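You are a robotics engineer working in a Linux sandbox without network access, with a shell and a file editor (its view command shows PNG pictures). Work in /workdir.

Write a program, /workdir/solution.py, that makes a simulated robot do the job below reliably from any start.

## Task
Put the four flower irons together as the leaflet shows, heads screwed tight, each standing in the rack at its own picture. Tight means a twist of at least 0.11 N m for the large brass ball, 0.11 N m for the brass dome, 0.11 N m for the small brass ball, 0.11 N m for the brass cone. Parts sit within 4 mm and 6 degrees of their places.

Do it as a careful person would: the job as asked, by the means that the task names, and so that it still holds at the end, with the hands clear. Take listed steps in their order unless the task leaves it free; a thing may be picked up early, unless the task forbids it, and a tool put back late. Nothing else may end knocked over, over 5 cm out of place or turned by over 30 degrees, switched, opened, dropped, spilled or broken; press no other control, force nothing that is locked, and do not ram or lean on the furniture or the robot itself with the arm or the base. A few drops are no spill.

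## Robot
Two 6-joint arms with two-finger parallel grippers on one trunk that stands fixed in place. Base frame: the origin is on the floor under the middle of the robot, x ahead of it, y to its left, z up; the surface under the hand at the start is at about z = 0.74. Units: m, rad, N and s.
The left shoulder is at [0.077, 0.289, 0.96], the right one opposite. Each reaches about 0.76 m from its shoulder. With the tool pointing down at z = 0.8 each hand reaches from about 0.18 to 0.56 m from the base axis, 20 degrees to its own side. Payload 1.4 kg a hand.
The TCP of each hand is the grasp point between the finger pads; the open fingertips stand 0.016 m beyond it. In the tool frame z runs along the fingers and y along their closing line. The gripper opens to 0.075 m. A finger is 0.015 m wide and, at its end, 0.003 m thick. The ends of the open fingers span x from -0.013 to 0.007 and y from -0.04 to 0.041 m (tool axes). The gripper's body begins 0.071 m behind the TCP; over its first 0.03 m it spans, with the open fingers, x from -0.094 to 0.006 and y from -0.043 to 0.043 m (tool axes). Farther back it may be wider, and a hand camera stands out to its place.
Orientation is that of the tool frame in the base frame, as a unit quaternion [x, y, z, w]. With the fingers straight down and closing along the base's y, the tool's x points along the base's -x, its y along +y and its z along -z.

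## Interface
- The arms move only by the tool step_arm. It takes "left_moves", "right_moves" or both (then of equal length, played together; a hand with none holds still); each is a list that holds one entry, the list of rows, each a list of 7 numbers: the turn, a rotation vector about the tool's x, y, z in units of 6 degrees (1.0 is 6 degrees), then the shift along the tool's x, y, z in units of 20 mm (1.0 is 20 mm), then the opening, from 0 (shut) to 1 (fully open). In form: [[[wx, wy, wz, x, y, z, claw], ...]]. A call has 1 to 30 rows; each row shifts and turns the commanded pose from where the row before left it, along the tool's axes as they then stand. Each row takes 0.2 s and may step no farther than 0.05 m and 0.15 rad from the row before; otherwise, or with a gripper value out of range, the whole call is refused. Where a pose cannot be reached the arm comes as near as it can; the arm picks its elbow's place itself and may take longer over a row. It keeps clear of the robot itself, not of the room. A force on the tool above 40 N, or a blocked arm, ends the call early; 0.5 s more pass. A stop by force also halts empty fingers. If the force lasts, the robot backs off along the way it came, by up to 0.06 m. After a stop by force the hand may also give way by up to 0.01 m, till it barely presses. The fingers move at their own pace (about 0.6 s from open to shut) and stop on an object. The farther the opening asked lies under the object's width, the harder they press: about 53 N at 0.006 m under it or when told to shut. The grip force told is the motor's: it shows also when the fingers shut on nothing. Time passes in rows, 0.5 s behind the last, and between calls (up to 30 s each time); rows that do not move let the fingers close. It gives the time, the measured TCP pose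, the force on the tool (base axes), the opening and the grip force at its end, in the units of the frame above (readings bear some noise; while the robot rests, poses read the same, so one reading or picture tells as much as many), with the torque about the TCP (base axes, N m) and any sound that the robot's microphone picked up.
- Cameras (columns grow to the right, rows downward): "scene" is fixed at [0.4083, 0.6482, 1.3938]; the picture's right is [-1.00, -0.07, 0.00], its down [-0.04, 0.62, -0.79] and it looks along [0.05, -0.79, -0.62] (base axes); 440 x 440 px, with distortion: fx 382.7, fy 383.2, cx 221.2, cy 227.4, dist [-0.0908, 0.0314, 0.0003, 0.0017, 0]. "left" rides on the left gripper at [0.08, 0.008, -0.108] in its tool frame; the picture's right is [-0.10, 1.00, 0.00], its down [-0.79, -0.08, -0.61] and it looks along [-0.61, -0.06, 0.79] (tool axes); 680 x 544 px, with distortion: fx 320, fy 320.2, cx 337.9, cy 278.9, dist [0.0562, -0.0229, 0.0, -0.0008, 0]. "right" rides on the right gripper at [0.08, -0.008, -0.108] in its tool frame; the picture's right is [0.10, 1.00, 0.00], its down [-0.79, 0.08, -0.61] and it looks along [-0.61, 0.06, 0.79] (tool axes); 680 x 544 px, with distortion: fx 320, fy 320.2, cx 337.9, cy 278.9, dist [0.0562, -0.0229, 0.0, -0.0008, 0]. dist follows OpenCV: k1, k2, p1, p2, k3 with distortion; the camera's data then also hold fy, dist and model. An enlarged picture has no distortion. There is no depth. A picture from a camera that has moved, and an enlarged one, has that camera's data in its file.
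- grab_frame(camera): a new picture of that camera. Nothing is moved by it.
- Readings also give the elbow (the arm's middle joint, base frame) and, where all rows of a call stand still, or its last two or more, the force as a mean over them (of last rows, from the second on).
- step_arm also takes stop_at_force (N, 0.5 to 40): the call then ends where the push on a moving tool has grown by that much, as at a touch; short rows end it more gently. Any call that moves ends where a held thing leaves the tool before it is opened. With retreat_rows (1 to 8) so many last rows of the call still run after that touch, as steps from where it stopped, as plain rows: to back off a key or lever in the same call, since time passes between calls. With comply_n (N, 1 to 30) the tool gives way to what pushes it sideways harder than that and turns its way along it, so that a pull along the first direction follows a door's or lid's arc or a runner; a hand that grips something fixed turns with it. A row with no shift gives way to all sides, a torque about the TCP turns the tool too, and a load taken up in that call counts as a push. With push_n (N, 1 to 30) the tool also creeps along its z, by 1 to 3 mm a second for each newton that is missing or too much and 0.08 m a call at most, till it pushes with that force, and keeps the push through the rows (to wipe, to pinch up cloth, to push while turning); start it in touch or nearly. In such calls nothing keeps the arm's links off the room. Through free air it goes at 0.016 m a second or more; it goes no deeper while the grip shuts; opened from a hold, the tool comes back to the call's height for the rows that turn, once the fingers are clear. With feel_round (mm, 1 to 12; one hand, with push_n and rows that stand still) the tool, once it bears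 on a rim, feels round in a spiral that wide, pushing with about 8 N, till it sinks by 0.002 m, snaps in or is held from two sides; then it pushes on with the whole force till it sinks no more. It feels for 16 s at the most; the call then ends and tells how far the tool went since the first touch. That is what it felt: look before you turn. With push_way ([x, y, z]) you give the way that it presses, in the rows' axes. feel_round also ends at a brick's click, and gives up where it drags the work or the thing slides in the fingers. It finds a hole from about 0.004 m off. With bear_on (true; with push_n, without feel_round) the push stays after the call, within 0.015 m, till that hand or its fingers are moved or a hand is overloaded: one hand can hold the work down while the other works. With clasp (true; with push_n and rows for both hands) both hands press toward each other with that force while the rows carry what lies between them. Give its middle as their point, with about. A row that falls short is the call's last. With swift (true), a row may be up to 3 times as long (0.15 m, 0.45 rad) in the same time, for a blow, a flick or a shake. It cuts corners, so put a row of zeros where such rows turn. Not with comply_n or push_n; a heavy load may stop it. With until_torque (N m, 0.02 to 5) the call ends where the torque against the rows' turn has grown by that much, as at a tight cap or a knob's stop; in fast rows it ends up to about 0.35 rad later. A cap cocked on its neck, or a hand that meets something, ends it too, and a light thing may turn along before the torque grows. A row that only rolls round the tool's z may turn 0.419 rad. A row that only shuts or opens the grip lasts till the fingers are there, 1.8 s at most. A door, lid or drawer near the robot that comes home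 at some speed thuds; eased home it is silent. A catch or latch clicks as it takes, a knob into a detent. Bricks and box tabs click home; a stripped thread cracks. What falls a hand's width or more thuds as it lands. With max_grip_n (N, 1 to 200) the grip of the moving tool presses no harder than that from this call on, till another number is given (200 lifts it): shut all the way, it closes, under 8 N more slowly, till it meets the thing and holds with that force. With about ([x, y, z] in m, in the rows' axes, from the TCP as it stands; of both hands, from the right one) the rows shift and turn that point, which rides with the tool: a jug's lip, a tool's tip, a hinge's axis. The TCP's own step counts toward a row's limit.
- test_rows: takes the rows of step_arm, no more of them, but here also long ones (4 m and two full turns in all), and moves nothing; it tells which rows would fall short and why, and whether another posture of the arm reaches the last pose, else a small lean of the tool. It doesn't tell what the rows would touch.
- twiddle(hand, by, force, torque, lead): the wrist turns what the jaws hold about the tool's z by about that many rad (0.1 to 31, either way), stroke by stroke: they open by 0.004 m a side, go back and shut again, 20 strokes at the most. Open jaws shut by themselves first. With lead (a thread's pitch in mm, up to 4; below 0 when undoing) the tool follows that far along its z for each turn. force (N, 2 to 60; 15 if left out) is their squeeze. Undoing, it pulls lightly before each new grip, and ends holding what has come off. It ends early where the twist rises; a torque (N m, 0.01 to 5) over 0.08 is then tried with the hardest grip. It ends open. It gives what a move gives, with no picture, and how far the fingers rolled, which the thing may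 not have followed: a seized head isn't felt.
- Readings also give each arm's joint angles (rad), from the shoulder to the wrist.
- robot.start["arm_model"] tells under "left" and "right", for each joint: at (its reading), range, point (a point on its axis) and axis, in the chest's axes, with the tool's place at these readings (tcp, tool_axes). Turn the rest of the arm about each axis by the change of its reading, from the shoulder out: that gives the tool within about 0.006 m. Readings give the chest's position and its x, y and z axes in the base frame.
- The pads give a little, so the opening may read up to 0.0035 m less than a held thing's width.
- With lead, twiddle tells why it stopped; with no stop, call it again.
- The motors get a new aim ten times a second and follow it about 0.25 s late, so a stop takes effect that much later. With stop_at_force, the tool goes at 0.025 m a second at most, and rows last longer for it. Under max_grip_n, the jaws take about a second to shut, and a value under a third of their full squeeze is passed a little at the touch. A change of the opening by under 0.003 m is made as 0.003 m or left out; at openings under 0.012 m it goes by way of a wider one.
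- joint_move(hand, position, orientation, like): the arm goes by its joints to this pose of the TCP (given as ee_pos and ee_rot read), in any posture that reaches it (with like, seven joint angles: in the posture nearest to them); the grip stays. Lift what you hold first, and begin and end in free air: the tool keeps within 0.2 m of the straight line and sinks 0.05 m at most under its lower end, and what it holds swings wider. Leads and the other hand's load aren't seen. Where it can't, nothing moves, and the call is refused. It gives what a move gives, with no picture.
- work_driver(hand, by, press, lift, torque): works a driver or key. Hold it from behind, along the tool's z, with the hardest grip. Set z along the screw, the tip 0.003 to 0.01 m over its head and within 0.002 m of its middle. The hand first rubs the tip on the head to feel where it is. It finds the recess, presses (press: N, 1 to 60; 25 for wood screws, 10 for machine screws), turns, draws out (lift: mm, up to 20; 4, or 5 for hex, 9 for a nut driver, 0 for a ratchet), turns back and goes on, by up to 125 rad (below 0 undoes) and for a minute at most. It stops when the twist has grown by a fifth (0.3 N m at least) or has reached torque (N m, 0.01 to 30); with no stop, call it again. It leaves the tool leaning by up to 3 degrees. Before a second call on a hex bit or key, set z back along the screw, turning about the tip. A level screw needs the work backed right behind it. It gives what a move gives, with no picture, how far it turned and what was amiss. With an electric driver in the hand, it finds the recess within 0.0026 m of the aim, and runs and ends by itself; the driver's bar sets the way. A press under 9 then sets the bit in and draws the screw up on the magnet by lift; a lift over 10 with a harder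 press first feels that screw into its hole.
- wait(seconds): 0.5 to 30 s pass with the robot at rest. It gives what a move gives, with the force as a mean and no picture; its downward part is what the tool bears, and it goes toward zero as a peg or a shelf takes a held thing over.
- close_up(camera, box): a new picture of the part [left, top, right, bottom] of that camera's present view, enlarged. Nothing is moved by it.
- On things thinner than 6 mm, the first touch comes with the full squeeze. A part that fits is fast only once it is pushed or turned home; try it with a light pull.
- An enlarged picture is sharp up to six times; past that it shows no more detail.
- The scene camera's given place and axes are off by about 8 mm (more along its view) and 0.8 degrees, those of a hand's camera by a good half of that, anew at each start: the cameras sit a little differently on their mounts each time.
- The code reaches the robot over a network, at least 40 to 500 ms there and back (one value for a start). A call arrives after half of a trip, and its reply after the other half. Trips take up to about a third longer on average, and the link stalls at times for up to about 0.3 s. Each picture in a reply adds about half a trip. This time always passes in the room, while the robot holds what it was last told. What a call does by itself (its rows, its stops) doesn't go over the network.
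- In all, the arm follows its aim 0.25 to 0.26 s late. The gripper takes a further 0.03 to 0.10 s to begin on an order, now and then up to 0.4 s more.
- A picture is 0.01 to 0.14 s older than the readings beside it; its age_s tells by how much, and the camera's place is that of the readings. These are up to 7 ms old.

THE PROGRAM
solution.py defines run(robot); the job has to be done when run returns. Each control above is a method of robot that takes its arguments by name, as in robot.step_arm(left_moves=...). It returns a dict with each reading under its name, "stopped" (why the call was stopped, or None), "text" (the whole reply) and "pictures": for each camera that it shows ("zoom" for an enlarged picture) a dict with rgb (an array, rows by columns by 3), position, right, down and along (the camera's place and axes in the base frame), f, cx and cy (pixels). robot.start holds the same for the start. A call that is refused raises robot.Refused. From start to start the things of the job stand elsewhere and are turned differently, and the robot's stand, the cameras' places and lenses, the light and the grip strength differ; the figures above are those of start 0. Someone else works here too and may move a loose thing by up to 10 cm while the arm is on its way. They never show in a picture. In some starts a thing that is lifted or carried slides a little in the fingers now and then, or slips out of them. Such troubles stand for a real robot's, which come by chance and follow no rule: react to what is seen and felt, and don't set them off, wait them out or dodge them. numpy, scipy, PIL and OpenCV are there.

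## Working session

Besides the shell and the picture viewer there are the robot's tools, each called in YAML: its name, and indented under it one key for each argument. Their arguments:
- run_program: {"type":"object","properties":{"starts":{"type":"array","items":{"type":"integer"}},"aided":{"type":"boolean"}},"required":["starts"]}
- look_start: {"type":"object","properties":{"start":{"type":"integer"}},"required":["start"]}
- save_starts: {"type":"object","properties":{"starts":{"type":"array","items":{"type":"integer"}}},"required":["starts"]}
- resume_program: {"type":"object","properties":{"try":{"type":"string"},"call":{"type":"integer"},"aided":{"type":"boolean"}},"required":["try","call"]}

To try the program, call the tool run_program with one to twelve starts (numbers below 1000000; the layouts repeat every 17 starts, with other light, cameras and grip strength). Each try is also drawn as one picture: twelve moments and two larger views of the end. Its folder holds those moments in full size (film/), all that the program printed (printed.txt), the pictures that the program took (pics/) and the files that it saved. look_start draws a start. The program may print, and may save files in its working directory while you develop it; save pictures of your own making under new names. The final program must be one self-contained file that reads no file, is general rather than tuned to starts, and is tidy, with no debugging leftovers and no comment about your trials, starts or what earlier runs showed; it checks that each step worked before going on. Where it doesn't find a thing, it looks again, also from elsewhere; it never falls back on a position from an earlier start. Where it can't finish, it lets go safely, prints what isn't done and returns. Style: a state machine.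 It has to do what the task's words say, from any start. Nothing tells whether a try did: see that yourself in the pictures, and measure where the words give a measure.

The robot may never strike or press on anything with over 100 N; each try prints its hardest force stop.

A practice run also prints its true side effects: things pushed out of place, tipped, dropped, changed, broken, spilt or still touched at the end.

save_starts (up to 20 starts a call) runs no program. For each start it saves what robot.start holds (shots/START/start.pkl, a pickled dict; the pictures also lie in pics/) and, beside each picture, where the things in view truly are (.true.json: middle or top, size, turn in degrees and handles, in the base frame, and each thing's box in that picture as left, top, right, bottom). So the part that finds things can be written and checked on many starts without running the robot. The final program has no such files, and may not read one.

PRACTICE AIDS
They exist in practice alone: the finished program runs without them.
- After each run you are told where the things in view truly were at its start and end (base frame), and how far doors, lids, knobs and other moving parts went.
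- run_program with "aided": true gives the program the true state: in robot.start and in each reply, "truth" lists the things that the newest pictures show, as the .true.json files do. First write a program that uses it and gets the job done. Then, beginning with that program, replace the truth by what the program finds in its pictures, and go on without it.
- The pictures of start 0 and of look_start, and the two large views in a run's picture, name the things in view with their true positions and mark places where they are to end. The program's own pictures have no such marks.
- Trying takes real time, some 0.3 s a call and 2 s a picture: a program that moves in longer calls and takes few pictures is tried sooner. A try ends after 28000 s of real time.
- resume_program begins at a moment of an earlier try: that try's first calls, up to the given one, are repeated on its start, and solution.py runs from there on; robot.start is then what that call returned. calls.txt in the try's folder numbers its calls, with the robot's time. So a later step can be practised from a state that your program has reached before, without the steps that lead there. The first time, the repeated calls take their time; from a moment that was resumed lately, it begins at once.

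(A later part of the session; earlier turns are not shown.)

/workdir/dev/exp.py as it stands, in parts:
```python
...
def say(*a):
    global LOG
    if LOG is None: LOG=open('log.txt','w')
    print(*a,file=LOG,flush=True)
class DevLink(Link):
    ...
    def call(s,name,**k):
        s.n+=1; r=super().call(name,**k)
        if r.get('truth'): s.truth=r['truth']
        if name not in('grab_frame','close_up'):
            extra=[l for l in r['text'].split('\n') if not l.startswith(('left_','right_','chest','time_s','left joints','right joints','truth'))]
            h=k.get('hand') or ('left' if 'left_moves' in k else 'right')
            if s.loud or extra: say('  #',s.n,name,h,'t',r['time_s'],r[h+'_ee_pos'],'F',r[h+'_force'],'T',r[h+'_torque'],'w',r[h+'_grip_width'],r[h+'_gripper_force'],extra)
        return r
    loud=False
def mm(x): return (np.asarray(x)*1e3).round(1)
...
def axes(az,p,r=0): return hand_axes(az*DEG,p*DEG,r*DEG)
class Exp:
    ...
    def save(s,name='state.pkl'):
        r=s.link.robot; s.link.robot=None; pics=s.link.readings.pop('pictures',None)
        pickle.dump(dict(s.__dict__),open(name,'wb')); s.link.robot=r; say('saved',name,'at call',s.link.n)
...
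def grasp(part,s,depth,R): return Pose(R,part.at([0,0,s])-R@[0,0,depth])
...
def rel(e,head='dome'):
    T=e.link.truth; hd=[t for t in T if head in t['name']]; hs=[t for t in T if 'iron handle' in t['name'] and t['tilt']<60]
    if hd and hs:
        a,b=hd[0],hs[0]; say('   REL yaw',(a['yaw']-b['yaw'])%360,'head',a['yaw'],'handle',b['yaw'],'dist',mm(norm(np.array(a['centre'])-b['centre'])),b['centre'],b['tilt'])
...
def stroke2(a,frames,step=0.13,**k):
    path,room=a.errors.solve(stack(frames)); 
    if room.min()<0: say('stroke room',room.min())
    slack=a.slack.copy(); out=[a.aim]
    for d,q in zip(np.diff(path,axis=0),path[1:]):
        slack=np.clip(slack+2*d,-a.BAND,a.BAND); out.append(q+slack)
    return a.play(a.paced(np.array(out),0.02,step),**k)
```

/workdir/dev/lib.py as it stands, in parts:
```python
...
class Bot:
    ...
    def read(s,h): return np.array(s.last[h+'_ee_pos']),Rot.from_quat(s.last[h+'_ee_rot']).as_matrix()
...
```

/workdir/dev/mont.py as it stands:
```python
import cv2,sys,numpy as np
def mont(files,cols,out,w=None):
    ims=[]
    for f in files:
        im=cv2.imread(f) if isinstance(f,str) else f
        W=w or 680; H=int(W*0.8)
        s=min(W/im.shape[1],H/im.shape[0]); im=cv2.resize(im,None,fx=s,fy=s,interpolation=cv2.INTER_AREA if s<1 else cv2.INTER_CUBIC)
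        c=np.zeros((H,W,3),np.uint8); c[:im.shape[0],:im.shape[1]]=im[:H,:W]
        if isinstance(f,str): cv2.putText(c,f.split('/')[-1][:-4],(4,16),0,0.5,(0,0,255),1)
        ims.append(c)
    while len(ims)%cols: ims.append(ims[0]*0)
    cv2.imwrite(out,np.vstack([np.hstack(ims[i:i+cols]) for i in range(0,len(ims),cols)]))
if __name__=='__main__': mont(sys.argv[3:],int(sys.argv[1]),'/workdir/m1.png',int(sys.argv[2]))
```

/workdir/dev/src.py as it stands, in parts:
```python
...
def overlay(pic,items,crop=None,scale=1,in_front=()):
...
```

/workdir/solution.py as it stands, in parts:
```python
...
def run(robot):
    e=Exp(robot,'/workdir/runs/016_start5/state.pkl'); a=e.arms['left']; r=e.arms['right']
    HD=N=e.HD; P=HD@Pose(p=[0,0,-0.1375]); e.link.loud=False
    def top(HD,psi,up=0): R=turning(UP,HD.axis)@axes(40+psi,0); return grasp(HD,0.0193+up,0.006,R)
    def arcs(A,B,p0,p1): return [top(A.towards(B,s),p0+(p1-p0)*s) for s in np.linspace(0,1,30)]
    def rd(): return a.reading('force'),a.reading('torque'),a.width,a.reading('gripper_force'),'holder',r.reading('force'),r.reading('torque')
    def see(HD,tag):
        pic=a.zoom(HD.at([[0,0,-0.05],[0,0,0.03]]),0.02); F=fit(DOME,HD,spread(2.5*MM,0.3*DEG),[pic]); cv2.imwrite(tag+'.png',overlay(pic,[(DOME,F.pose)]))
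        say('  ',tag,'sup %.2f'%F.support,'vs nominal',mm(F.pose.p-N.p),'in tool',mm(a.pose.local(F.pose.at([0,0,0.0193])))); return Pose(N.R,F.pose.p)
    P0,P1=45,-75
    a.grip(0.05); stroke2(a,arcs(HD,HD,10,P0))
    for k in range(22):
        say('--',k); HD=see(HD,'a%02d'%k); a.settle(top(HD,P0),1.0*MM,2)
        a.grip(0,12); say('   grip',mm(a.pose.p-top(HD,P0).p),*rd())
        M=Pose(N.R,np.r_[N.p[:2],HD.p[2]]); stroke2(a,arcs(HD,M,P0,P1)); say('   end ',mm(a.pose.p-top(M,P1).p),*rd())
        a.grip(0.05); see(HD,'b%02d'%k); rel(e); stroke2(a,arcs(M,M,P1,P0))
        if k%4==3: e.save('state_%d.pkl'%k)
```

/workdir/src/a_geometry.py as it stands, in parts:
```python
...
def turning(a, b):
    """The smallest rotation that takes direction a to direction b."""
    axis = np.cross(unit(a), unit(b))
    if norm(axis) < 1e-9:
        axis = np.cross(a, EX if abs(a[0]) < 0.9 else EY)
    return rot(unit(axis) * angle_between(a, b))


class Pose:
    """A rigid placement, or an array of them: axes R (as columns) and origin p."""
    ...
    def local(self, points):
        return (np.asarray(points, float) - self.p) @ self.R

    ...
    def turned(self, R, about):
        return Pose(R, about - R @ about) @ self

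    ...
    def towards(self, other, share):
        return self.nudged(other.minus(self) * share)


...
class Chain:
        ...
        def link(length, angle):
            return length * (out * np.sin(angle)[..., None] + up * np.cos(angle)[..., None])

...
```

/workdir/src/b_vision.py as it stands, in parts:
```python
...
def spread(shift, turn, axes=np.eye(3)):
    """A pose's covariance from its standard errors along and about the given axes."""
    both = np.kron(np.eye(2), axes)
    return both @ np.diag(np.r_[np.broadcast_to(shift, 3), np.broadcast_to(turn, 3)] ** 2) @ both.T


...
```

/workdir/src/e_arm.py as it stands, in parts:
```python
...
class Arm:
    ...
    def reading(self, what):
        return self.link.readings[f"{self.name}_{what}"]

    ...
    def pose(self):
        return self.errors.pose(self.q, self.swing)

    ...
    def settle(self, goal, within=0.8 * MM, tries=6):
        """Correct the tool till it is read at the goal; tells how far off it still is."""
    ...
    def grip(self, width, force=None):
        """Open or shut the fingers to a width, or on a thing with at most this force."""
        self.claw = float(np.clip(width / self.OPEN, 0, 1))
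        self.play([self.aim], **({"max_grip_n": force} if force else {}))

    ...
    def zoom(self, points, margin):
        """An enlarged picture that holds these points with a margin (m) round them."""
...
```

```bash
cd /workdir; d=$(ls -d runs/* | tail -1); cut -c1-170 $d/log.txt; python3 dev/mont.py 6 200 $d/a0[0-5].png $d/b0[0-5].png $d/b1[0-9].png $d/b2*.png
```

```text
stroke room -0.06846834655760192
  # 148 step_arm left t 192.9 [0.3362, 0.0671, 0.9488] F [3.4, 0.0, 1.2] T [0.12, 0.05, -0.07] w 0.0497 0.0 ['left hand out of reach, approached as far as the arm can: ro
-- 0
   a00 sup 0.55 vs nominal [-1.  -3.3  0.1] in tool [13.9  3.5  4.3]
  # 150 step_arm left t 194.2 [0.3362, 0.067, 0.9488] F [1.5, 1.3, 0.1] T [0.09, 0.03, -0.06] w 0.0497 0.0 ['left hand out of reach, approached as far as the arm can: row
  # 151 step_arm left t 195.2 [0.3362, 0.067, 0.9488] F [2.6, 1.3, 1.1] T [0.16, 0.08, -0.06] w 0.0497 0.1 ['left hand out of reach, approached as far as the arm can: row
   grip [1.8 7.7 0.4] [-1.4, 1.5, -0.3] [0.02, -0.03, 0.02] 0.0288 15.2 holder [0.0, 0.8, -2.2] [0.03, -0.03, 0.03]
stroke room -0.07850230695395988
   end  [8.  4.4 1.9] [-4.0, 0.9, -0.4] [-0.32, 0.23, 0.2] 0.0288 14.4 holder [0.7, 1.5, -2.6] [-0.17, -0.04, -0.02]
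   b00 sup 0.54 vs nominal [ 3.2  7.7 -0.6] in tool [ 6.5 -9.9  8.1]
   REL yaw 50.0 head -56.0 handle -106.0 dist 83.0 [0.334, 0.067, 0.852] 1
stroke room -0.06846372175372961
-- 1
   a01 sup 0.69 vs nominal [2.8 5.2 0.1] in tool [18.8  7.4  2.8]
  # 159 step_arm left t 210.8 [0.3376, 0.074, 0.949] F [1.2, -0.6, 1.2] T [0.02, 0.0, -0.05] w 0.0497 0.0 ['left hand out of reach, approached as far as the arm can: row 
   grip [ 2.1 11.1 -0.6] [-1.3, 0.5, 0.6] [0.0, -0.05, -0.04] 0.0278 12.5 holder [0.2, 0.8, -2.4] [-0.09, 0.1, 0.04]
stroke room -0.05038922865500561
  # 161 step_arm left t 216.4 [0.3584, 0.093, 0.9471] F [-1.2, 0.4, -0.9] T [0.06, 0.03, 0.0] w 0.0 17.5 ['stopped in row 8 (left hand): the held thing left the tool; the
   end  [26.5 36.1 -0.6] [-1.2, 0.4, -0.9] [0.06, 0.03, 0.0] 0.0 17.5 holder [0.5, 1.0, -0.5] [0.01, 0.02, 0.0]
   b01 sup 0.48 vs nominal [ 6.7  9.8 -0.3] in tool [ 30.5 -13.    3.3]
   REL yaw 34.0 head -72.0 handle -106.0 dist 82.3 [0.335, 0.067, 0.851] 5
stroke room -0.06846475775076355
  # 164 step_arm left t 223.5 [0.314, 0.0643, 0.9504] F [-2.5, 2.1, 0.2] T [0.0, 0.11, -0.21] w 0.0497 0.5 ['left hand out of reach, approached as far as the arm can: row
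-- 2
   a02 sup 0.12 vs nominal [ 7.   1.9 -0.1] in tool [  0.7 -24.8   6.2]
   grip [12.7  4.2  0.4] [-1.5, 0.9, 0.0] [-0.01, 0.01, 0.0] 0.0 0.0 holder [1.7, -0.9, -0.2] [-0.02, 0.26, -0.06]
stroke room -0.05170357334030129
   end  [-8.8 21.7  2.6] [5.1, -3.4, 2.5] [0.07, 0.02, 0.05] 0.0 0.0 holder [0.7, -0.7, -0.1] [-0.06, 0.06, -0.06]
   b02 sup 0.11 vs nominal [ 8.5  9.4 -2.7] in tool [-22.9  -1.3   9.5]
   REL yaw 288.0 head -178.0 handle -106.0 dist 82.5 [0.336, 0.062, 0.845] 23
stroke room -0.0684708098571849
-- 3
   a03 sup 0.12 vs nominal [8.2 6.9 2.7] in tool [  6.1 -23.4   4.3]
  # 174 step_arm left t 244.9 [0.3243, 0.073, 0.9519] F [0.0, 0.4, 0.2] T [0.04, 0.08, -0.04] w 0.0499 0.8 ['left hand out of reach, approached as far as the arm can: row
  # 175 step_arm left t 246.1 [0.325, 0.0724, 0.9523] F [1.7, -0.6, 1.9] T [0.04, 0.09, -0.13] w 0.0499 1.5 ['left hand out of reach, approached as far as the arm can: ro
   grip [ 1.6 -0.7  3.9] [-1.2, 1.2, -0.4] [0.03, -0.01, -0.01] 0.0 7.3 holder [-0.6, -1.0, -0.7] [-0.07, 0.07, -0.04]
stroke room -0.03668360529110215
   end  [-18.7  38.1   1.6] [5.7, -3.3, 2.4] [0.07, 0.04, -0.06] 0.0 7.1 holder [0.6, -0.2, -0.6] [0.03, 0.1, -0.1]
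   b03 sup 0.01 vs nominal [7.  6.1 2.7] in tool [-42.6  -2.5   4.5]
   REL yaw 289.0 head -177.0 handle -106.0 dist 81.5 [0.337, 0.061, 0.845] 23
stroke room -0.0683730285507127
saved state_3.pkl at call 180
-- 4
   a04 sup 0.10 vs nominal [15.5  9.7  6.8] in tool [ 10.4 -43.7   0.4]
   grip [-0.6  0.8  1.2] [0.6, 1.0, -0.2] [0.0, 0.02, 0.02] 0.0 17.8 holder [-0.4, -0.5, -1.0] [-0.09, 0.07, -0.07]
stroke room -0.01764858581666573
   end  [-17.8  44.4   1.1] [4.5, -3.5, 1.2] [0.03, -0.1, 0.06] 0.0 16.8 holder [0.1, -0.3, -1.3] [-0.02, 0.09, -0.08]
   b04 sup 0.01 vs nominal [15.9  9.5  7. ] in tool [-48.3   7.7   1.5]
   REL yaw 289.0 head -177.0 handle -106.0 dist 81.5 [0.336, 0.062, 0.845] 23
stroke room -0.06822754503274231
-- 5
   a05 sup 0.12 vs nominal [18.6 10.   6.1] in tool [ 11.9 -47.2   5.2]
  # 191 step_arm left t 285.0 [0.3415, 0.0659, 0.9659] F [-0.5, 0.1, -0.8] T [0.0, 0.0, 0.01] w 0.0501 0.0 ['left hand out of reach, approached as far as the arm can: row
   grip [-8.5 -1.9  9.6] [-1.3, -0.8, -1.2] [0.01, -0.02, -0.03] 0.0 9.6 holder [-0.1, 0.8, -0.4] [-0.05, 0.08, -0.05]
stroke room -0.011967334738173907
   end  [-22.6  51.3   8.7] [1.6, 0.0, -0.4] [0.01, -0.04, 0.05] 0.0 10.1 holder [-1.2, 0.8, -0.4] [-0.03, 0.07, -0.04]
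   b05 sup 0.13 vs nominal [25.1 15.8  4.8] in tool [-58.1  20.2   8.8]
   REL yaw 289.0 head -177.0 handle -106.0 dist 82.7 [0.336, 0.062, 0.845] 23
stroke room -0.06825240828510504
-- 6
   a06 sup 0.13 vs nominal [20.1 14.   3.4] in tool [ 10.5 -57.4  14.6]
  # 199 step_arm left t 305.4 [0.3412, 0.0645, 0.9747] F [-0.5, 0.2, -0.3] T [0.0, 0.06, 0.01] w 0.0499 0.0 ['left hand out of reach, approached as far as the arm can: ro
   grip [-10.1  -7.9  20.2] [-0.1, 0.3, 0.1] [0.04, -0.02, -0.03] 0.0 11.2 holder [1.1, -0.7, -0.9] [-0.03, 0.05, -0.05]
   end  [-30.   59.8  21.7] [2.8, -0.7, 1.2] [0.09, 0.0, 0.05] 0.0 11.1 holder [-0.5, 0.5, -1.0] [-0.02, 0.04, -0.04]
   b06 sup 0.18 vs nominal [23.7 17.4  1.8] in tool [-66.4  28.3  20.2]
   REL yaw 289.0 head -177.0 handle -106.0 dist 82.7 [0.335, 0.063, 0.845] 23
stroke room -0.06834868535249283
-- 7
   a07 sup 0.20 vs nominal [22.1 18.5  2.2] in tool [  3.7 -69.8  23.4]
  # 206 step_arm left t 326.1 [0.3372, 0.0687, 1.0081] F [-4.1, 0.9, -2.4] T [-0.03, -0.06, 0.02] w 0.0499 0.1 ['left hand out of reach, approached as far as the arm can:
   grip [-14.  -20.3  19.2] [0.6, 0.2, -0.2] [-0.02, -0.03, 0.02] 0.0 12.8 holder [-0.4, -0.2, -0.8] [-0.02, 0.09, -0.06]
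   end  [-31.1  75.4  15.3] [2.6, -1.4, 0.6] [0.03, 0.0, 0.02] 0.0 12.8 holder [-0.8, 0.1, -0.8] [-0.02, 0.07, -0.05]
   b07 sup 0.27 vs nominal [20.  24.7 -3.9] in tool [-71.1  27.1  14.4]
   REL yaw 289.0 head -177.0 handle -106.0 dist 82.7 [0.335, 0.063, 0.845] 23
stroke room -0.06838883334929013
saved state_7.pkl at call 213
-- 8
   a08 sup 0.26 vs nominal [25.1 23.5  2.2] in tool [  8.5 -77.2  12.5]
  # 216 step_arm left t 352.8 [0.3362, 0.071, 1.0157] F [2.6, -1.0, 0.3] T [0.04, 0.0, -0.01] w 0.0497 0.0 ['left hand out of reach, approached as far as the arm can: row
  # 217 step_arm left t 354.7 [0.3427, 0.069, 1.0079] F [1.6, -0.2, 1.0] T [0.0, 0.0, -0.02] w 0.0497 0.0 ['left hand out of reach, approached as far as the arm can: row 
   grip [-15.1 -14.1  53. ] [-0.7, 0.7, -1.1] [-0.03, 0.0, 0.0] 0.0 18.7 holder [-0.2, -0.5, -0.4] [0.0, 0.06, -0.05]
  # 219 step_arm left t 360.1 [0.3156, 0.1379, 0.9608] F [-7.9, -0.5, -2.0] T [0.11, -0.11, 0.0] w 0.0 19.2 ['left hand out of reach, approached as far as the arm can: ro
   end  [-17.2  76.2  13.7] [-7.9, -0.5, -2.0] [0.11, -0.11, 0.0] 0.0 19.2 holder [-0.1, 0.3, -0.5] [-0.04, 0.09, 0.01]
   b08 sup 0.43 vs nominal [28.7 23.7 -8.2] in tool [ 11.1 -72.9  18.4]
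   REL yaw 289.0 head -177.0 handle -106.0 dist 83.0 [0.335, 0.063, 0.845] 23
stroke room -0.06839118310454895
  # 222 step_arm left t 363.9 [0.3198, 0.1425, 0.9609] F [1.1, 0.8, 0.3] T [0.04, 0.0, -0.04] w 0.0499 0.1 ['left hand out of reach, approached as far as the arm can: row
-- 9
   a09 sup 0.65 vs nominal [ 27.   20.7 -15.1] in tool [ 65.2 -38.9  27.7]
  # 224 step_arm left t 365.8 [0.3256, 0.1375, 0.9632] F [-1.5, 0.0, -0.5] T [0.01, 0.04, 0.0] w 0.0499 0.0 ['left hand out of reach, approached as far as the arm can: ro
  # 225 step_arm left t 367.4 [0.3313, 0.1344, 0.965] F [-0.5, 0.5, -1.4] T [0.02, 0.03, 0.05] w 0.0499 0.0 ['left hand out of reach, approached as far as the arm can: ro
  # 226 step_arm left t 368.8 [0.3363, 0.1313, 0.9679] F [-1.0, 0.5, 0.0] T [0.02, -0.03, -0.01] w 0.0499 0.1 ['left hand out of reach, approached as far as the arm can: 
  # 227 step_arm left t 370.0 [0.3405, 0.1298, 0.9716] F [-1.7, 1.1, -0.8] T [0.02, -0.05, 0.0] w 0.0499 0.0 ['left hand out of reach, approached as far as the arm can: r
   grip [-18.3  47.2  40.9] [1.3, -0.2, 0.6] [0.0, 0.0, -0.03] 0.0 18.4 holder [0.0, -0.1, -0.9] [-0.05, 0.03, -0.06]
  # 229 step_arm left t 375.4 [0.2726, 0.1928, 0.9237] F [-0.6, 0.0, 0.9] T [0.0, -0.02, 0.04] w 0.0 18.0 ['left hand out of reach, approached as far as the arm can: row 
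   end  [-62.1 127.9  -6.1] [-0.4, -0.3, 1.5] [0.1, 0.09, -0.02] 0.0 17.8 holder [-0.9, 0.5, -1.1] [-0.03, 0.04, -0.02]
   b09 sup 0.00 vs nominal [ 27.   20.7 -15.1] in tool [104.4 -84.  -36.6]
   REL yaw 289.0 head -177.0 handle -106.0 dist 82.7 [0.335, 0.063, 0.845] 23
stroke room -0.06900628333153191
  # 233 step_arm left t 379.6 [0.2738, 0.1921, 0.9211] F [1.7, 0.5, -0.1] T [-0.04, 0.01, 0.0] w 0.0504 0.1 ['left hand out of reach, approached as far as the arm can: ro
-- 10
   a10 sup 0.00 vs nominal [ 27.   20.7 -15.1] in tool [129.9 -31.6 -36.7]
  # 235 step_arm left t 384.8 [0.3089, 0.1529, 0.9393] F [-1.9, 0.6, -0.4] T [0.01, 0.02, -0.02] w 0.0504 0.0 ['left hand out of reach, approached as far as the arm can: 
  # 236 step_arm left t 386.9 [0.3198, 0.1413, 0.9477] F [2.2, -0.2, 0.4] T [0.08, 0.04, 0.01] w 0.0504 0.0 ['left hand out of reach, approached as far as the arm can: ro
  # 237 step_arm left t 388.7 [0.3275, 0.1332, 0.9543] F [-0.4, 0.3, 0.8] T [0.01, 0.05, -0.02] w 0.0504 0.1 ['left hand out of reach, approached as far as the arm can: r
  # 239 step_arm left t 391.1 [0.3344, 0.1267, 0.9593] F [-3.2, 0.9, -1.3] T [0.01, -0.02, 0.07] w 0.0504 0.2 ['left hand out of reach, approached as far as the arm can: 
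  # 240 step_arm left t 392.3 [0.3371, 0.1248, 0.96] F [-0.4, 0.8, -1.1] T [0.02, 0.0, -0.02] w 0.0504 0.1 ['left hand out of reach, approached as far as the arm can: row
   grip [-21.9  41.9  30.2] [-0.3, 0.7, -0.4] [0.0, -0.02, -0.03] 0.0 1.0 holder [-0.8, 0.1, -1.0] [-0.06, 0.05, -0.06]
  # 242 step_arm left t 399.2 [0.2039, 0.3395, 0.887] F [-3.6, -1.9, 0.4] T [0.02, -0.14, 0.1] w 0.0 0.8 ['left hand out of reach, approached as far as the arm can: row 1
   end  [-127.8  260.1  -41.6] [0.8, -0.6, 1.9] [0.02, 0.06, 0.03] 0.0 1.1 holder [-0.7, 0.2, -1.9] [-0.05, 0.08, -0.05]
   b10 sup 0.00 vs nominal [ 27.   20.7 -15.1] in tool [ 103.7 -202.5 -174.7]
   REL yaw 288.0 head -177.0 handle -105.0 dist 82.4 [0.335, 0.064, 0.845] 23
stroke room -0.06900628333153191
  # 246 step_arm left t 405.6 [0.2096, 0.3267, 0.8803] F [1.9, 0.4, -0.9] T [-0.01, -0.01, 0.02] w 0.0497 0.1 ['left hand out of reach, approached as far as the arm can: 
-- 11
   a11 sup 0.00 vs nominal [ 27.   20.7 -15.1] in tool [ 223.9   28.3 -174. ]
  # 248 step_arm left t 408.3 [0.2132, 0.3076, 0.8837] F [-0.1, 0.1, -1.0] T [0.02, 0.04, -0.03] w 0.0497 0.1 ['left hand out of reach, approached as far as the arm can: 
  # 249 step_arm left t 410.9 [0.2165, 0.2809, 0.888] F [0.9, 0.8, -0.5] T [0.04, 0.01, -0.02] w 0.0497 0.0 ['left hand out of reach, approached as far as the arm can: ro
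  # 250 step_arm left t 412.9 [0.2173, 0.264, 0.8908] F [1.3, -0.2, -0.2] T [0.05, 0.04, -0.04] w 0.0497 0.0 ['left hand out of reach, approached as far as the arm can: r
  # 251 step_arm left t 414.7 [0.2178, 0.249, 0.8936] F [0.9, 0.6, -1.2] T [0.03, 0.01, -0.02] w 0.0497 0.0 ['left hand out of reach, approached as far as the arm can: ro
  # 252 step_arm left t 416.7 [0.218, 0.2325, 0.898] F [0.9, 0.2, 0.1] T [0.05, -0.03, -0.01] w 0.0497 0.1 ['left hand out of reach, approached as far as the arm can: row
  # 253 step_arm left t 418.7 [0.2157, 0.2152, 0.9028] F [0.1, -0.4, -0.6] T [-0.01, 0.0, 0.0] w 0.0497 0.1 ['left hand out of reach, approached as far as the arm can: ro
  # 257 step_arm left t 435.6 [0.2738, 0.0648, 0.9732] F [-3.7, 9.5, -5.4] T [-0.03, -0.07, 0.23] w 0.0499 0.5 ['left hand out of reach, approached as far as the arm can:
  # 258 step_arm left t 436.9 [0.275, 0.0644, 0.974] F [-3.6, 9.3, -5.5] T [-0.01, -0.18, 0.25] w 0.0499 0.3 ['left hand out of reach, approached as far as the arm can: r
   grip [-72.5 -14.6  35.8] [2.4, 9.5, -5.6] [0.02, -0.12, 0.03] 0.0074 14.7 holder [-0.5, -6.1, 0.2] [1.01, -0.02, 0.46]
  # 262 step_arm left t 452.9 [0.2532, 0.757, 1.2256] F [-3.0, -0.2, -0.8] T [-0.07, 0.04, 0.01] w 0.0 13.8 ['left hand out of reach, approached as far as the arm can: ro
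   end  [-82.6 686.6 288.5] [-3.0, -0.2, -0.8] [-0.07, 0.04, 0.01] 0.0 13.8 holder [-0.9, -1.1, -1.1] [0.09, 0.01, -0.1]
   b11 sup 0.00 vs nominal [ 27.   20.7 -15.1] in tool [  96.9  408.6 -605.6]
   REL yaw 289.0 head -177.0 handle -106.0 dist 83.4 [0.337, 0.063, 0.849] 22
stroke room -0.06900628333153191
  # 265 step_arm left t 456.2 [0.2518, 0.7564, 1.2261] F [-4.3, -2.6, -1.6] T [-0.06, -0.03, -0.01] w 0.0501 0.0 ['left hand out of reach, approached as far as the arm ca
saved state_11.pkl at call 265
-- 12
   a12 sup 0.00 vs nominal [ 27.   20.7 -15.1] in tool [-129.5  392.  -609.6]
  # 267 step_arm left t 457.8 [0.2456, 0.7553, 1.2231] F [2.3, 1.9, 0.4] T [-0.01, 0.05, 0.03] w 0.0501 0.0 ['left hand out of reach, approached as far as the arm can: ro
  # 268 step_arm left t 459.2 [0.2356, 0.7525, 1.2244] F [2.2, 0.7, 0.2] T [-0.04, 0.04, -0.01] w 0.0501 0.0 ['left hand out of reach, approached as far as the arm can: r
  # 269 step_arm left t 460.8 [0.22, 0.7506, 1.2258] F [2.4, 0.9, 0.0] T [0.02, 0.0, 0.0] w 0.0501 0.1 ['left hand out of reach, approached as far as the arm can: row 5 (
  # 272 step_arm left t 480.7 [-0.0058, 0.7638, 1.3271] F [0.7, -0.2, -1.3] T [0.03, -0.07, 0.06] w 0.0501 0.1 ['left hand out of reach, approached as far as the arm can:
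  # 273 step_arm left t 482.1 [-0.0199, 0.7669, 1.3396] F [-1.2, -5.9, -2.4] T [-0.04, -0.04, 0.04] w 0.0501 0.1 ['left hand out of reach, approached as far as the arm ca
  # 274 step_arm left t 483.1 [-0.0201, 0.7704, 1.3423] F [-0.7, -2.6, -0.3] T [-0.01, -0.08, 0.03] w 0.0501 0.0 ['left hand out of reach, approached as far as the arm ca
  # 275 step_arm left t 484.1 [-0.0183, 0.7725, 1.3461] F [-0.3, -2.4, -1.5] T [0.02, -0.07, 0.0] w 0.0501 0.1 ['left hand out of reach, approached as far as the arm can:
  # 276 step_arm left t 485.4 [-0.0152, 0.7731, 1.3509] F [-3.0, -7.9, -2.9] T [0.12, -0.09, 0.0] w 0.0501 0.0 ['left hand out of reach, approached as far as the arm can:
  # 277 step_arm left t 487.2 [-0.0032, 0.7744, 1.3622] F [-1.2, -2.8, -1.2] T [0.02, -0.06, -0.01] w 0.0501 0.2 ['left hand out of reach, approached as far as the arm ca
  # 278 step_arm left t 490.8 [0.0319, 0.7721, 1.3918] F [-0.7, -0.9, -0.6] T [0.02, -0.06, -0.01] w 0.0501 0.1 ['left hand out of reach, approached as far as the arm can
  # 284 step_arm left t 525.3 [-0.132, 0.4768, 1.5193] F [1.5, 0.7, -0.2] T [0.01, -0.04, 0.0] w 0.0501 0.1 ['left hand out of reach, approached as far as the arm can: ro
  # 285 step_arm left t 526.7 [-0.1385, 0.4795, 1.5188] F [0.8, 0.4, -0.4] T [0.0, 0.0, -0.01] w 0.0501 0.1 ['left hand out of reach, approached as far as the arm can: ro
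  # 286 step_arm left t 528.1 [-0.1477, 0.4839, 1.5178] F [1.1, 0.4, -0.8] T [-0.03, -0.06, -0.01] w 0.0501 0.0 ['left hand out of reach, approached as far as the arm can
  # 289 step_arm left t 545.9 [-0.3069, 0.6193, 1.5284] F [1.1, -1.2, -0.5] T [-0.01, 0.02, -0.07] w 0.0501 0.0 ["left hand out of reach, approached as far as the arm can
  # 290 step_arm left t 546.8 [-0.3052, 0.6204, 1.5285] F [0.1, -0.1, 0.2] T [-0.05, 0.03, -0.03] w 0.0501 0.0 ["left hand out of reach, approached as far as the arm can:
   grip [-585.9  339.1  597.8] [1.8, -1.1, -2.1] [0.01, -0.06, -0.02] 0.0 8.7 holder [0.4, -0.5, -1.0] [0.04, 0.01, -0.06]
  # 294 step_arm left t 560.2 [-0.3138, 0.5967, 1.5285] F [1.5, 0.1, 0.4] T [0.02, -0.04, 0.04] w 0.0 8.6 ["left hand out of reach, approached as far as the arm can: row [ WARN:0@0.115] global loadsave.cpp:275 findDecoder imread_('runs/020_start5/b2*.png'): can't open/read file: check file path/integrity
Traceback (most recent call last):
  File "/workdir/dev/mont.py", line 13, in <module>
    if __name__=='__main__': mont(sys.argv[3:],int(sys.argv[1]),'/workdir/m1.png',int(sys.argv[2]))
                             ~~~~^^^^^^^^^^^^^^^^^^^^^^^^^^^^^^^^^^^^^^^^^^^^^^^^^^^^^^^^^^^^^^^^^^
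  File "/workdir/dev/mont.py", line 7, in mont
    s=min(W/im.shape[1],H/im.shape[0]); im=cv2.resize(im,None,fx=s,fy=s,interpolation=cv2.INTER_AREA if s<1 else cv2.INTER_CUBIC)
            ^^^^^^^^
AttributeError: 'NoneType' object has no attribute 'shape'
```

View /workdir/m1.png

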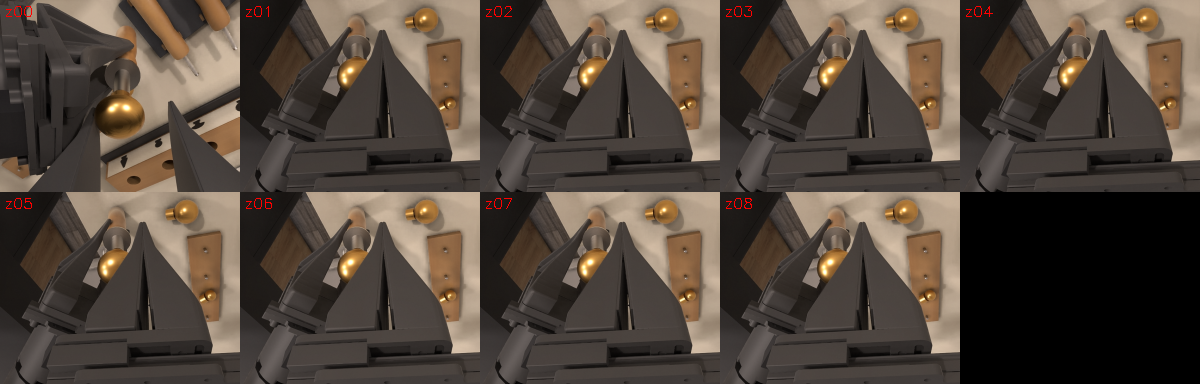

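```bash
cd /workdir; sed -n 2p runs/020_start5/log.txt | cut -c100-900; grep -m1 "left the tool" runs/020_start5/log.txt | cut -c100-900;  grep -m1 "would meet" runs/018_start5/log.txt | cut -c100-900; grep -c . runs/020_start5/log.txt
python3 - <<'EOF'
s=open('dev/exp.py').read()
s=s.replace("""        return r
    loud=False""","""            if s.strict and ('out of reach' in r['text'] or r['stopped']): raise SystemExit('abort: '+str(extra)[:300])
        return r
    loud=False; strict=False""")
open('dev/exp.py','w').write(s)
s=open('solution.py').read()
s=s.replace("P0,P1=45,-75","P0,P1=28,-75; e.link.strict=True").replace("range(22)","range(24)")
open('solution.py','w').write(s)
EOF
```

```text
0497 0.0 ['left hand out of reach, approached as far as the arm can: row 6 (row 6: joint 6 at its end (1 is at the shoulder); short by 0.002 m and 0.07 rad)']
 17.5 ['stopped in row 8 (left hand): the held thing left the tool; the commanded pose is now the measured one']
0.038 0.0 ['left hand out of reach, approached as far as the arm can: row 4 (row 4: the arm would meet the other arm; short by 0.002 m and 0.122 rad)']
151
```

resume_program:
  try: "016_start5"
  call: 146
  aided: true

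```text
start 5: the program ran to its end; ended at 576 s after 194 calls; force stops 0; side effects: iron handle0 is still touched; picture: runs/021_start5/film.png
truly, at the start (base frame, m): iron rack middle [0.546, 0.019, 0.764], turned -96.0 degrees; iron handle middle [0.379, 0.261, 0.757], turned -90.0 degrees; heat guard middle [0.322, -0.009, 0.757], turned -101.0 degrees; iron handle middle [0.379, 0.206, 0.757], turned -90.0 degrees; heat guard middle [0.306, -0.152, 0.757], turned -71.0 degrees; iron handle middle [0.379, 0.154, 0.757], turned -90.0 degrees; heat guard middle [0.328, -0.265, 0.757], turned 95.0 degrees; iron handle middle [0.379, 0.099, 0.757], turned -90.0 degrees; heat guard middle [0.264, -0.038, 0.757], turned 162.0 degrees; large brass ball middle [0.393, 0.008, 0.754], turned -175.0 degrees; brass dome middle [0.299, -0.096, 0.755], turned 32.0 degrees; small brass ball middle [0.41, -0.18, 0.757], turned -146.0 degrees; brass cone middle [0.586, -0.216, 0.749], turned 179.0 degrees; handle rest middle [0.358, 0.18, 0.745], turned -90.0 degrees; peg board middle [0.409, -0.163, 0.748], turned -94.0 degrees; stem sleeve middle [0.314, 0.4, 0.759], turned -90.0 degrees
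truly, at the end (base frame, m): iron rack middle [0.546, 0.019, 0.764], turned -96.0 degrees; iron handle middle [0.338, 0.059, 0.848], turned -105.0 degrees; heat guard middle [0.355, 0.073, 0.89], turned -72.0 degrees; iron handle middle [0.379, 0.206, 0.757], turned -90.0 degrees; heat guard middle [0.306, -0.152, 0.757], turned -71.0 degrees; iron handle middle [0.379, 0.154, 0.757], turned -90.0 degrees; heat guard middle [0.328, -0.265, 0.757], turned 95.0 degrees; iron handle middle [0.379, 0.099, 0.757], turned -90.0 degrees; heat guard middle [0.264, -0.038, 0.757], turned 162.0 degrees; large brass ball middle [0.393, 0.008, 0.754], turned -175.0 degrees; brass dome middle [0.366, 0.083, 0.922], turned -98.0 degrees; brass cone middle [0.586, -0.216, 0.749], turned 179.0 degrees; handle rest middle [0.358, 0.18, 0.745], turned -90.0 degrees; peg board middle [0.409, -0.163, 0.748], turned -94.0 degrees; stem sleeve middle [0.314, 0.4, 0.759], turned -90.0 degrees; flower heart middle [0.314, 0.45, 0.756], turned -90.0 degrees
```

```bash
cd /workdir; d=$(ls -d runs/* | tail -1); cut -c1-150 $d/log.txt | head -60; grep REL $d/log.txt | tail -15; grep "end " $d/log.txt | tail -15 | cut -c1-150
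```

```text
-- 0
   a00 sup 0.41 vs nominal [-0.5 -2.3  1.6] in tool [ 8.1 -0.5  3.4]
   grip [1.  0.2 0.2] [-0.3, 3.8, -0.4] [0.1, 0.01, -0.02] 0.029 15.4 holder [-0.4, 1.0, -2.5] [0.18, -0.07, 0.07]
   end  [2.5 1.  0.4] [-1.4, 2.7, -0.1] [-0.1, 0.1, 0.18] 0.029 15.3 holder [-0.9, -0.7, -2.5] [0.02, -0.22, -0.09]
   b00 sup 0.72 vs nominal [ 1.  -0.8  0.3] in tool [ 1.4 -9.7  7.3]
   REL yaw 73.0 head -35.0 handle -108.0 dist 83.0 [0.337, 0.062, 0.851] 1
-- 1
   a01 sup 0.28 vs nominal [10.   1.7  8.3] in tool [-16.2 -26.1   1.9]
   grip [32.3 -1.3  1.2] [1.6, -1.8, -0.1] [-0.03, 0.01, -0.02] 0.0 10.5 holder [0.8, -0.7, -2.4] [-0.02, 0.09, -0.07]
   end  [1.7 0.6 0.4] [6.1, -4.8, 2.8] [0.13, 0.0, 0.06] 0.0 10.8 holder [0.2, -0.8, -1.5] [-0.01, 0.07, -0.07]
   b01 sup 0.00 vs nominal [10.   1.7  8.3] in tool [-6.4 -0.3  5.9]
   REL yaw 7.0 head -98.0 handle -105.0 dist 82.4 [0.34, 0.061, 0.85] 25
-- 2
   a02 sup 0.05 vs nominal [12.9  2.8  9.1] in tool [ -3.3 -12.    4.7]
   grip [0.3 0.1 0.2] [0.6, -1.0, 0.3] [0.01, -0.01, -0.01] 0.0 18.4 holder [0.6, -0.6, -1.1] [-0.04, 0.05, -0.06]
   end  [-0.8  0.7 -0.6] [-7.3, 6.7, -3.7] [-0.03, -0.09, 0.04] 0.0 19.0 holder [0.2, -0.9, -2.3] [-0.04, 0.08, -0.07]
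   b02 sup 0.02 vs nominal [13.1  7.4  8. ] in tool [-7.   6.3  6.6]
   REL yaw 7.0 head -98.0 handle -105.0 dist 83.0 [0.339, 0.06, 0.849] 25
-- 3
   a03 sup 0.30 vs nominal [21.2  2.5 14.1] in tool [ -6.8 -20.1   0.7]
   grip [1.2 0.9 0. ] [0.8, -0.3, 0.2] [-0.02, 0.03, -0.01] 0.0 15.4 holder [-0.7, -0.7, -1.0] [-0.04, 0.04, -0.07]
   end  [ 0.1  1.4 -0.2] [1.5, -0.2, 1.2] [-0.01, 0.03, 0.05] 0.0 15.7 holder [0.9, 0.0, -2.6] [-0.06, 0.07, -0.08]
   b03 sup 0.00 vs nominal [21.2  2.5 14.1] in tool [-16.9   8.4   6. ]
   REL yaw 7.0 head -98.0 handle -105.0 dist 83.0 [0.339, 0.06, 0.849] 25
saved state_3.pkl at call 180
-- 4
   a04 sup 0.32 vs nominal [20.6  2.4 14.7] in tool [ -7.9 -19.    4.7]
   grip [1.3 1.3 0.1] [0.8, -0.5, 0.4] [0.03, -0.03, 0.01] 0.0 12.7 holder [0.3, -0.6, -2.1] [-0.08, 0.08, -0.06]
   end  [ 0.8  1.5 -1.2] [1.5, -0.7, 0.7] [0.01, 0.0, 0.05] 0.0 12.0 holder [0.0, -0.8, -1.1] [-0.07, 0.01, -0.05]
   b04 sup 0.00 vs nominal [20.6  2.4 14.7] in tool [-16.    7.2   5.3]
   REL yaw 7.0 head -98.0 handle -105.0 dist 81.8 [0.339, 0.06, 0.849] 25
-- 5
   a05 sup 0.29 vs nominal [20.5  2.8 15.5] in tool [ -6.7 -18.8   5. ]
   grip [0.5 0.4 0.3] [4.9, -3.6, 2.0] [0.04, 0.1, 0.07] 0.0 8.3 holder [0.9, 0.5, -1.4] [-0.06, 0.11, -0.04]
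   end  [ 0.3  0.5 -0.7] [-1.5, 2.4, -0.6] [-0.04, 0.0, 0.04] 0.0 8.3 holder [-0.1, 0.4, -0.7] [-0.06, 0.09, -0.11]
   b05 sup 0.00 vs nominal [20.5  2.8 15.5] in tool [-15.7   8.2   5.8]
   REL yaw 7.0 head -98.0 handle -105.0 dist 83.3 [0.338, 0.06, 0.848] 25
-- 6
   a06 sup 0.33 vs nominal [19.8  2.4 15.9] in tool [ -6.6 -20.    5.1]
   grip [ 1.7 -0.8 -0.7] [0.1, -0.4, 0.1] [-0.01, 0.0, -0.03] 0.0 33.8 holder [-0.7, 0.0, -1.9] [-0.1, 0.1, -0.08]
   end  [-0.6  0.5 -1.6] [-3.2, 3.2, -2.5] [-0.06, -0.02, 0.04] 0.0 34.0 holder [-1.0, -0.3, -1.3] [-0.06, 0.02, -0.05]
   b06 sup 0.00 vs nominal [19.8  2.4 15.9] in tool [-14.6   7.4   5.3]
   REL yaw 7.0 head -98.0 handle -105.0 dist 82.4 [0.338, 0.059, 0.848] 26
-- 7
   a07 sup 0.31 vs nominal [19.8  1.8 16.2] in tool [ -6.7 -19.4   4.3]
   grip [ 0.6  0.7 -0.5] [-0.5, 0.4, -0.4] [-0.01, 0.0, 0.0] 0.0 1.5 holder [-0.4, -0.4, -1.6] [-0.09, 0.08, -0.07]
   end  [-0.3  0.5 -1.4] [-1.9, 2.3, -1.1] [0.0, -0.03, 0.03] 0.0 1.5 holder [-0.5, 0.6, -2.0] [-0.06, 0.11, -0.06]
   b07 sup 0.00 vs nominal [19.8  1.8 16.2] in tool [-16.2   7.9   5.2]
   REL yaw 7.0 head -98.0 handle -105.0 dist 82.1 [0.338, 0.06, 0.848] 26
saved state_7.pkl at call 212
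-- 8
   a08 sup 0.28 vs nominal [19.1  1.6 16.3] in tool [ -6.7 -18.3   4.5]
   grip [-0.5  0.1 -0.3] [2.1, -1.7, -0.2] [0.0, -0.04, 0.04] 0.0 16.1 holder [-0.3, -0.7, -0.9] [-0.13, 0.09, -0.09]
   end  [-0.3  0.8 -1.4] [-6.5, 5.8, -2.9] [-0.05, -0.04, 0.06] 0.0 16.2 holder [0.8, -0.6, -1.0] [-0.08, 0.08, -0.04]
   b08 sup 0.00 vs nominal [19.1  1.6 16.3] in tool [-15.4   7.    5.8]
   REL yaw 7.0 head -98.0 handle -105.0 dist 82.4 [0.338, 0.06, 0.848] 26
-- 9
   a09 sup 0.27 vs nominal [19.1  1.4 17.1] in tool [ -6.3 -18.8   4.9]
   grip [ 0.  -0.2 -1. ] [-0.1, 0.8, -1.0] [0.01, -0.02, -0.02] 0.0 1.9 holder [0.2, 0.7, -0.8] [-0.12, 0.08, -0.08]
   end  [ 0.6  1.2 -2.1] [2.9, -3.1, 1.0] [0.05, 0.01, 0.07] 0.0 2.1 holder [-0.3, -0.2, -0.9] [-0.08, 0.09, -0.07]
   REL yaw 7.0 head -98.0 handle -105.0 dist 82.4 [0.338, 0.06, 0.848] 26
   REL yaw 7.0 head -98.0 handle -105.0 dist 82.4 [0.338, 0.06, 0.848] 26
   REL yaw 7.0 head -98.0 handle -105.0 dist 82.4 [0.338, 0.06, 0.848] 26
   REL yaw 7.0 head -98.0 handle -105.0 dist 82.4 [0.338, 0.06, 0.848] 26
   REL yaw 7.0 head -98.0 handle -105.0 dist 83.3 [0.338, 0.059, 0.847] 26
   REL yaw 7.0 head -98.0 handle -105.0 dist 82.4 [0.338, 0.059, 0.847] 26
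   REL yaw 7.0 head -98.0 handle -105.0 dist 82.7 [0.338, 0.059, 0.847] 26
   REL yaw 7.0 head -98.0 handle -105.0 dist 82.7 [0.338, 0.059, 0.848] 26
   REL yaw 7.0 head -98.0 handle -105.0 dist 82.4 [0.338, 0.059, 0.847] 26
   REL yaw 7.0 head -98.0 handle -105.0 dist 82.4 [0.338, 0.059, 0.847] 26
   REL yaw 7.0 head -98.0 handle -105.0 dist 82.4 [0.338, 0.059, 0.847] 26
   REL yaw 7.0 head -98.0 handle -105.0 dist 82.4 [0.338, 0.059, 0.847] 26
   REL yaw 7.0 head -98.0 handle -105.0 dist 82.7 [0.337, 0.059, 0.847] 26
   REL yaw 7.0 head -98.0 handle -105.0 dist 83.3 [0.338, 0.059, 0.847] 26
   REL yaw 7.0 head -98.0 handle -105.0 dist 82.7 [0.338, 0.059, 0.848] 26
   end  [ 0.6  1.2 -2.1] [2.9, -3.1, 1.0] [0.05, 0.01, 0.07] 0.0 2.1 holder [-0.3, -0.2, -0.9] [-0.08, 0.09, -0.07]
   end  [-0.3  2.2 -2.7] [-5.9, 4.9, -2.1] [-0.04, -0.07, 0.06] 0.0 13.6 holder [0.3, -0.7, -1.4] [-0.09, 0.11, -0.08]
   end  [-0.2 -0.4 -2.5] [3.6, -3.5, 2.9] [-0.02, 0.07, 0.06] 0.0 12.0 holder [-0.4, -0.9, -1.7] [-0.12, 0.11, -0.05]
   end  [-0.1  1.  -3.4] [-1.7, 1.6, -0.9] [-0.01, -0.06, 0.05] 0.0 30.0 holder [0.7, 0.3, -0.9] [-0.09, 0.11, -0.05]
   end  [ 0.2 -0.1 -3.5] [-1.7, 1.8, -0.9] [-0.06, 0.05, 0.04] 0.0 17.6 holder [-1.2, 0.3, -1.4] [-0.15, 0.13, -0.09]
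   end  [-0.6  0.1 -3.4] [0.8, -0.4, 0.3] [0.05, -0.04, 0.06] 0.0 12.3 holder [-0.4, -1.0, -0.4] [-0.12, 0.12, -0.08]
   end  [-0.7  1.6 -3.3] [-6.4, 6.2, -3.7] [-0.06, -0.05, 0.03] 0.0 44.0 holder [-1.1, -0.5, -0.6] [-0.09, 0.09, -0.1]
   end  [-1.6  1.3 -4.3] [1.4, 0.8, 0.0] [-0.05, -0.06, 0.02] 0.0 20.8 holder [-1.5, -0.1, -1.0] [-0.09, 0.12, -0.09]
   end  [-0.8  0.6 -3.6] [4.4, -3.9, 3.0] [0.04, 0.03, 0.04] 0.0 5.6 holder [-0.3, -1.1, -1.1] [-0.16, 0.09, -0.08]
   end  [-0.6  1.  -4.8] [4.3, -5.2, 1.6] [0.07, 0.01, 0.07] 0.0 16.0 holder [-0.1, 0.0, -1.3] [-0.13, 0.13, -0.07]
   end  [-0.5  1.2 -5. ] [2.5, -2.9, 2.0] [-0.05, 0.0, 0.06] 0.0 12.6 holder [-0.5, -1.1, -0.9] [-0.1, 0.11, -0.06]
   end  [-1.5  1.5 -5.7] [-0.9, 1.1, -0.8] [-0.03, -0.03, 0.04] 0.0 0.2 holder [-0.2, -1.0, -0.5] [-0.09, 0.07, -0.08]
   end  [-0.5  1.8 -6.2] [5.4, -5.2, 2.3] [0.05, 0.02, 0.05] 0.0 13.6 holder [-0.2, -0.5, -0.6] [-0.11, 0.06, -0.07]
   end  [-1.4  0.9 -6.6] [0.8, -0.5, 0.3] [-0.03, 0.01, 0.02] 0.0 43.9 holder [0.0, -1.2, -0.8] [-0.12, 0.1, -0.09]
   end  [-1.6  0.4 -6.4] [-1.0, 0.3, -1.3] [-0.02, 0.04, -0.01] 0.0 0.1 holder [-0.6, 0.2, -0.7] [-0.09, 0.1, -0.05]
```

```bash
cd /workdir; d=runs/021_start5; python3 dev/mont.py 4 300 $d/a00.png $d/b00.png $d/a01.png $d/b01.png; sed -n 147,160p $d/calls.txt | cut -c1-220
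```

```text
147 191.0 s step_arm
148 192.3 s step_arm
149 192.4 s close_up
150 193.8 s step_arm
151 195.0 s step_arm
152 197.2 s step_arm
153 201.1 s step_arm
154 202.1 s step_arm
155 202.2 s close_up
156 206.1 s step_arm
157 206.2 s close_up
158 209.6 s step_arm
159 211.4 s step_arm
160 215.0 s step_arm
```

View /workdir/m1.png

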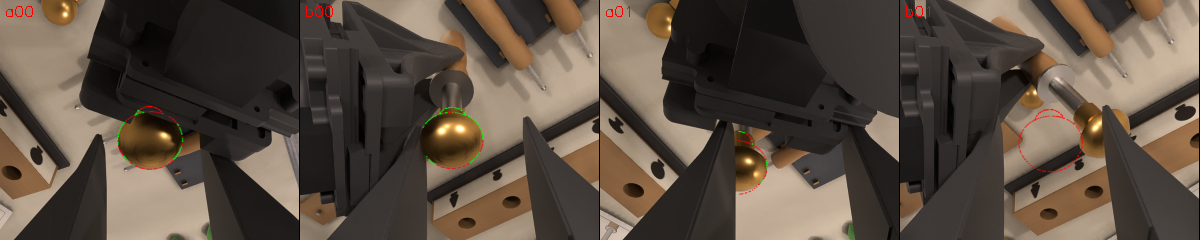

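```bash
cd /workdir; cat > solution.py <<'EOF'
import sys; sys.path.insert(0,'/workdir/dev')
from exp import *
def run(robot):
    e=Exp(robot,'/workdir/runs/016_start5/state.pkl'); a=e.arms['left']; r=e.arms['right']
    HD=e.HD; e.link.loud=False; e.link.strict=True
    def top(HD,psi,up=0): R=turning(UP,HD.axis)@axes(40+psi,0); return grasp(HD,0.0193+up,0.007,R)
    def arcs(A,B,p0,p1): return [top(A.towards(B,s),p0+(p1-p0)*s) for s in np.linspace(0,1,30)]
    def rd(): return 'F',a.reading('force'),'T',a.reading('torque'),'Tz %.2f'%(a.reading('torque')@a.pose.axis),a.width,a.reading('gripper_force')
    pin=r.pose.at([0,0,0.012])
    def see(HD,tag):
        pic=a.zoom(HD.at([[0,0,-0.05],[0,0,0.03]]),0.02); F=fit(DOME,HD,spread(2.5*MM,0.3*DEG),[pic]); cv2.imwrite(tag+'.png',overlay(pic,[(DOME,F.pose)]))
        say('  ',tag,'sup %.2f'%F.support,'vs nominal',mm(N.local(F.pose.p)),'in tool',mm(a.pose.local(F.pose.at([0,0,0.0193]))))
        if F.support<0.3: raise SystemExit('lost')
        return Pose(N.R,F.pose.p)
    N=HD.turned(rot(20*DEG*np.array([-np.sin(40*DEG),np.cos(40*DEG),0])),pin)
    a.grip(0,15); r.grip(0,12); stroke2(a,arcs(HD,N,10,0),0.05); say(mm(a.settle(top(N,0),1.5*MM,3)),*rd()); r.grip(0,200); a.grip(0.042); HD=see(N,'start'); rel(e)
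    P0,P1=20,-80
    stroke2(a,arcs(HD,HD,0,P0)); e.N=N; e.save()
    for k in range(26):
        HD=see(HD,'a%02d'%k); a.settle(top(HD,P0),1.2*MM,2)
        a.grip(0,12)
        M=Pose(N.R,N.at([0,0,N.local(HD.p)[2]])); stroke2(a,arcs(HD,M,P0,P1)); say('   end ',mm(a.pose.p-top(M,P1).p),*rd())
        a.grip(0.042); HD=see(M,'b%02d'%k); rel(e); stroke2(a,arcs(HD,HD,P1,P0))
        if k%4==3: e.HD=HD; e.save('state_%d.pkl'%k)
EOF
```

```text
(no output)
```

resume_program:
  try: "016_start5"
  call: 146
  aided: true

```text
start 5: the program ran to its end; ended at 505 s after 194 calls; force stops 0; side effects: iron handle0 is still touched; picture: runs/022_start5/film.png
truly, at the start (base frame, m): iron rack middle [0.546, 0.019, 0.764], turned -96.0 degrees; iron handle middle [0.379, 0.261, 0.757], turned -90.0 degrees; heat guard middle [0.322, -0.009, 0.757], turned -101.0 degrees; iron handle middle [0.379, 0.206, 0.757], turned -90.0 degrees; heat guard middle [0.306, -0.152, 0.757], turned -71.0 degrees; iron handle middle [0.379, 0.154, 0.757], turned -90.0 degrees; heat guard middle [0.328, -0.265, 0.757], turned 95.0 degrees; iron handle middle [0.379, 0.099, 0.757], turned -90.0 degrees; heat guard middle [0.264, -0.038, 0.757], turned 162.0 degrees; large brass ball middle [0.393, 0.008, 0.754], turned -175.0 degrees; brass dome middle [0.299, -0.096, 0.755], turned 32.0 degrees; small brass ball middle [0.41, -0.18, 0.757], turned -146.0 degrees; brass cone middle [0.586, -0.216, 0.749], turned 179.0 degrees; handle rest middle [0.358, 0.18, 0.745], turned -90.0 degrees; peg board middle [0.409, -0.163, 0.748], turned -94.0 degrees; stem sleeve middle [0.314, 0.4, 0.759], turned -90.0 degrees
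truly, at the end (base frame, m): iron rack middle [0.546, 0.019, 0.764], turned -96.0 degrees; iron handle middle [0.34, 0.067, 0.86], turned -108.0 degrees; heat guard middle [0.351, 0.076, 0.905], turned -73.0 degrees; iron handle middle [0.379, 0.206, 0.757], turned -90.0 degrees; heat guard middle [0.306, -0.152, 0.757], turned -71.0 degrees; iron handle middle [0.379, 0.154, 0.757], turned -90.0 degrees; heat guard middle [0.328, -0.265, 0.757], turned 95.0 degrees; iron handle middle [0.379, 0.099, 0.757], turned -90.0 degrees; heat guard middle [0.264, -0.038, 0.757], turned 162.0 degrees; large brass ball middle [0.393, 0.008, 0.754], turned -175.0 degrees; brass dome middle [0.358, 0.082, 0.936], turned 57.0 degrees; small brass ball middle [0.41, -0.18, 0.757], turned -146.0 degrees; brass cone middle [0.586, -0.216, 0.749], turned 179.0 degrees; handle rest middle [0.358, 0.18, 0.745], turned -90.0 degrees; peg board middle [0.409, -0.163, 0.748], turned -94.0 degrees; stem sleeve middle [0.314, 0.4, 0.759], turned -90.0 degrees
```

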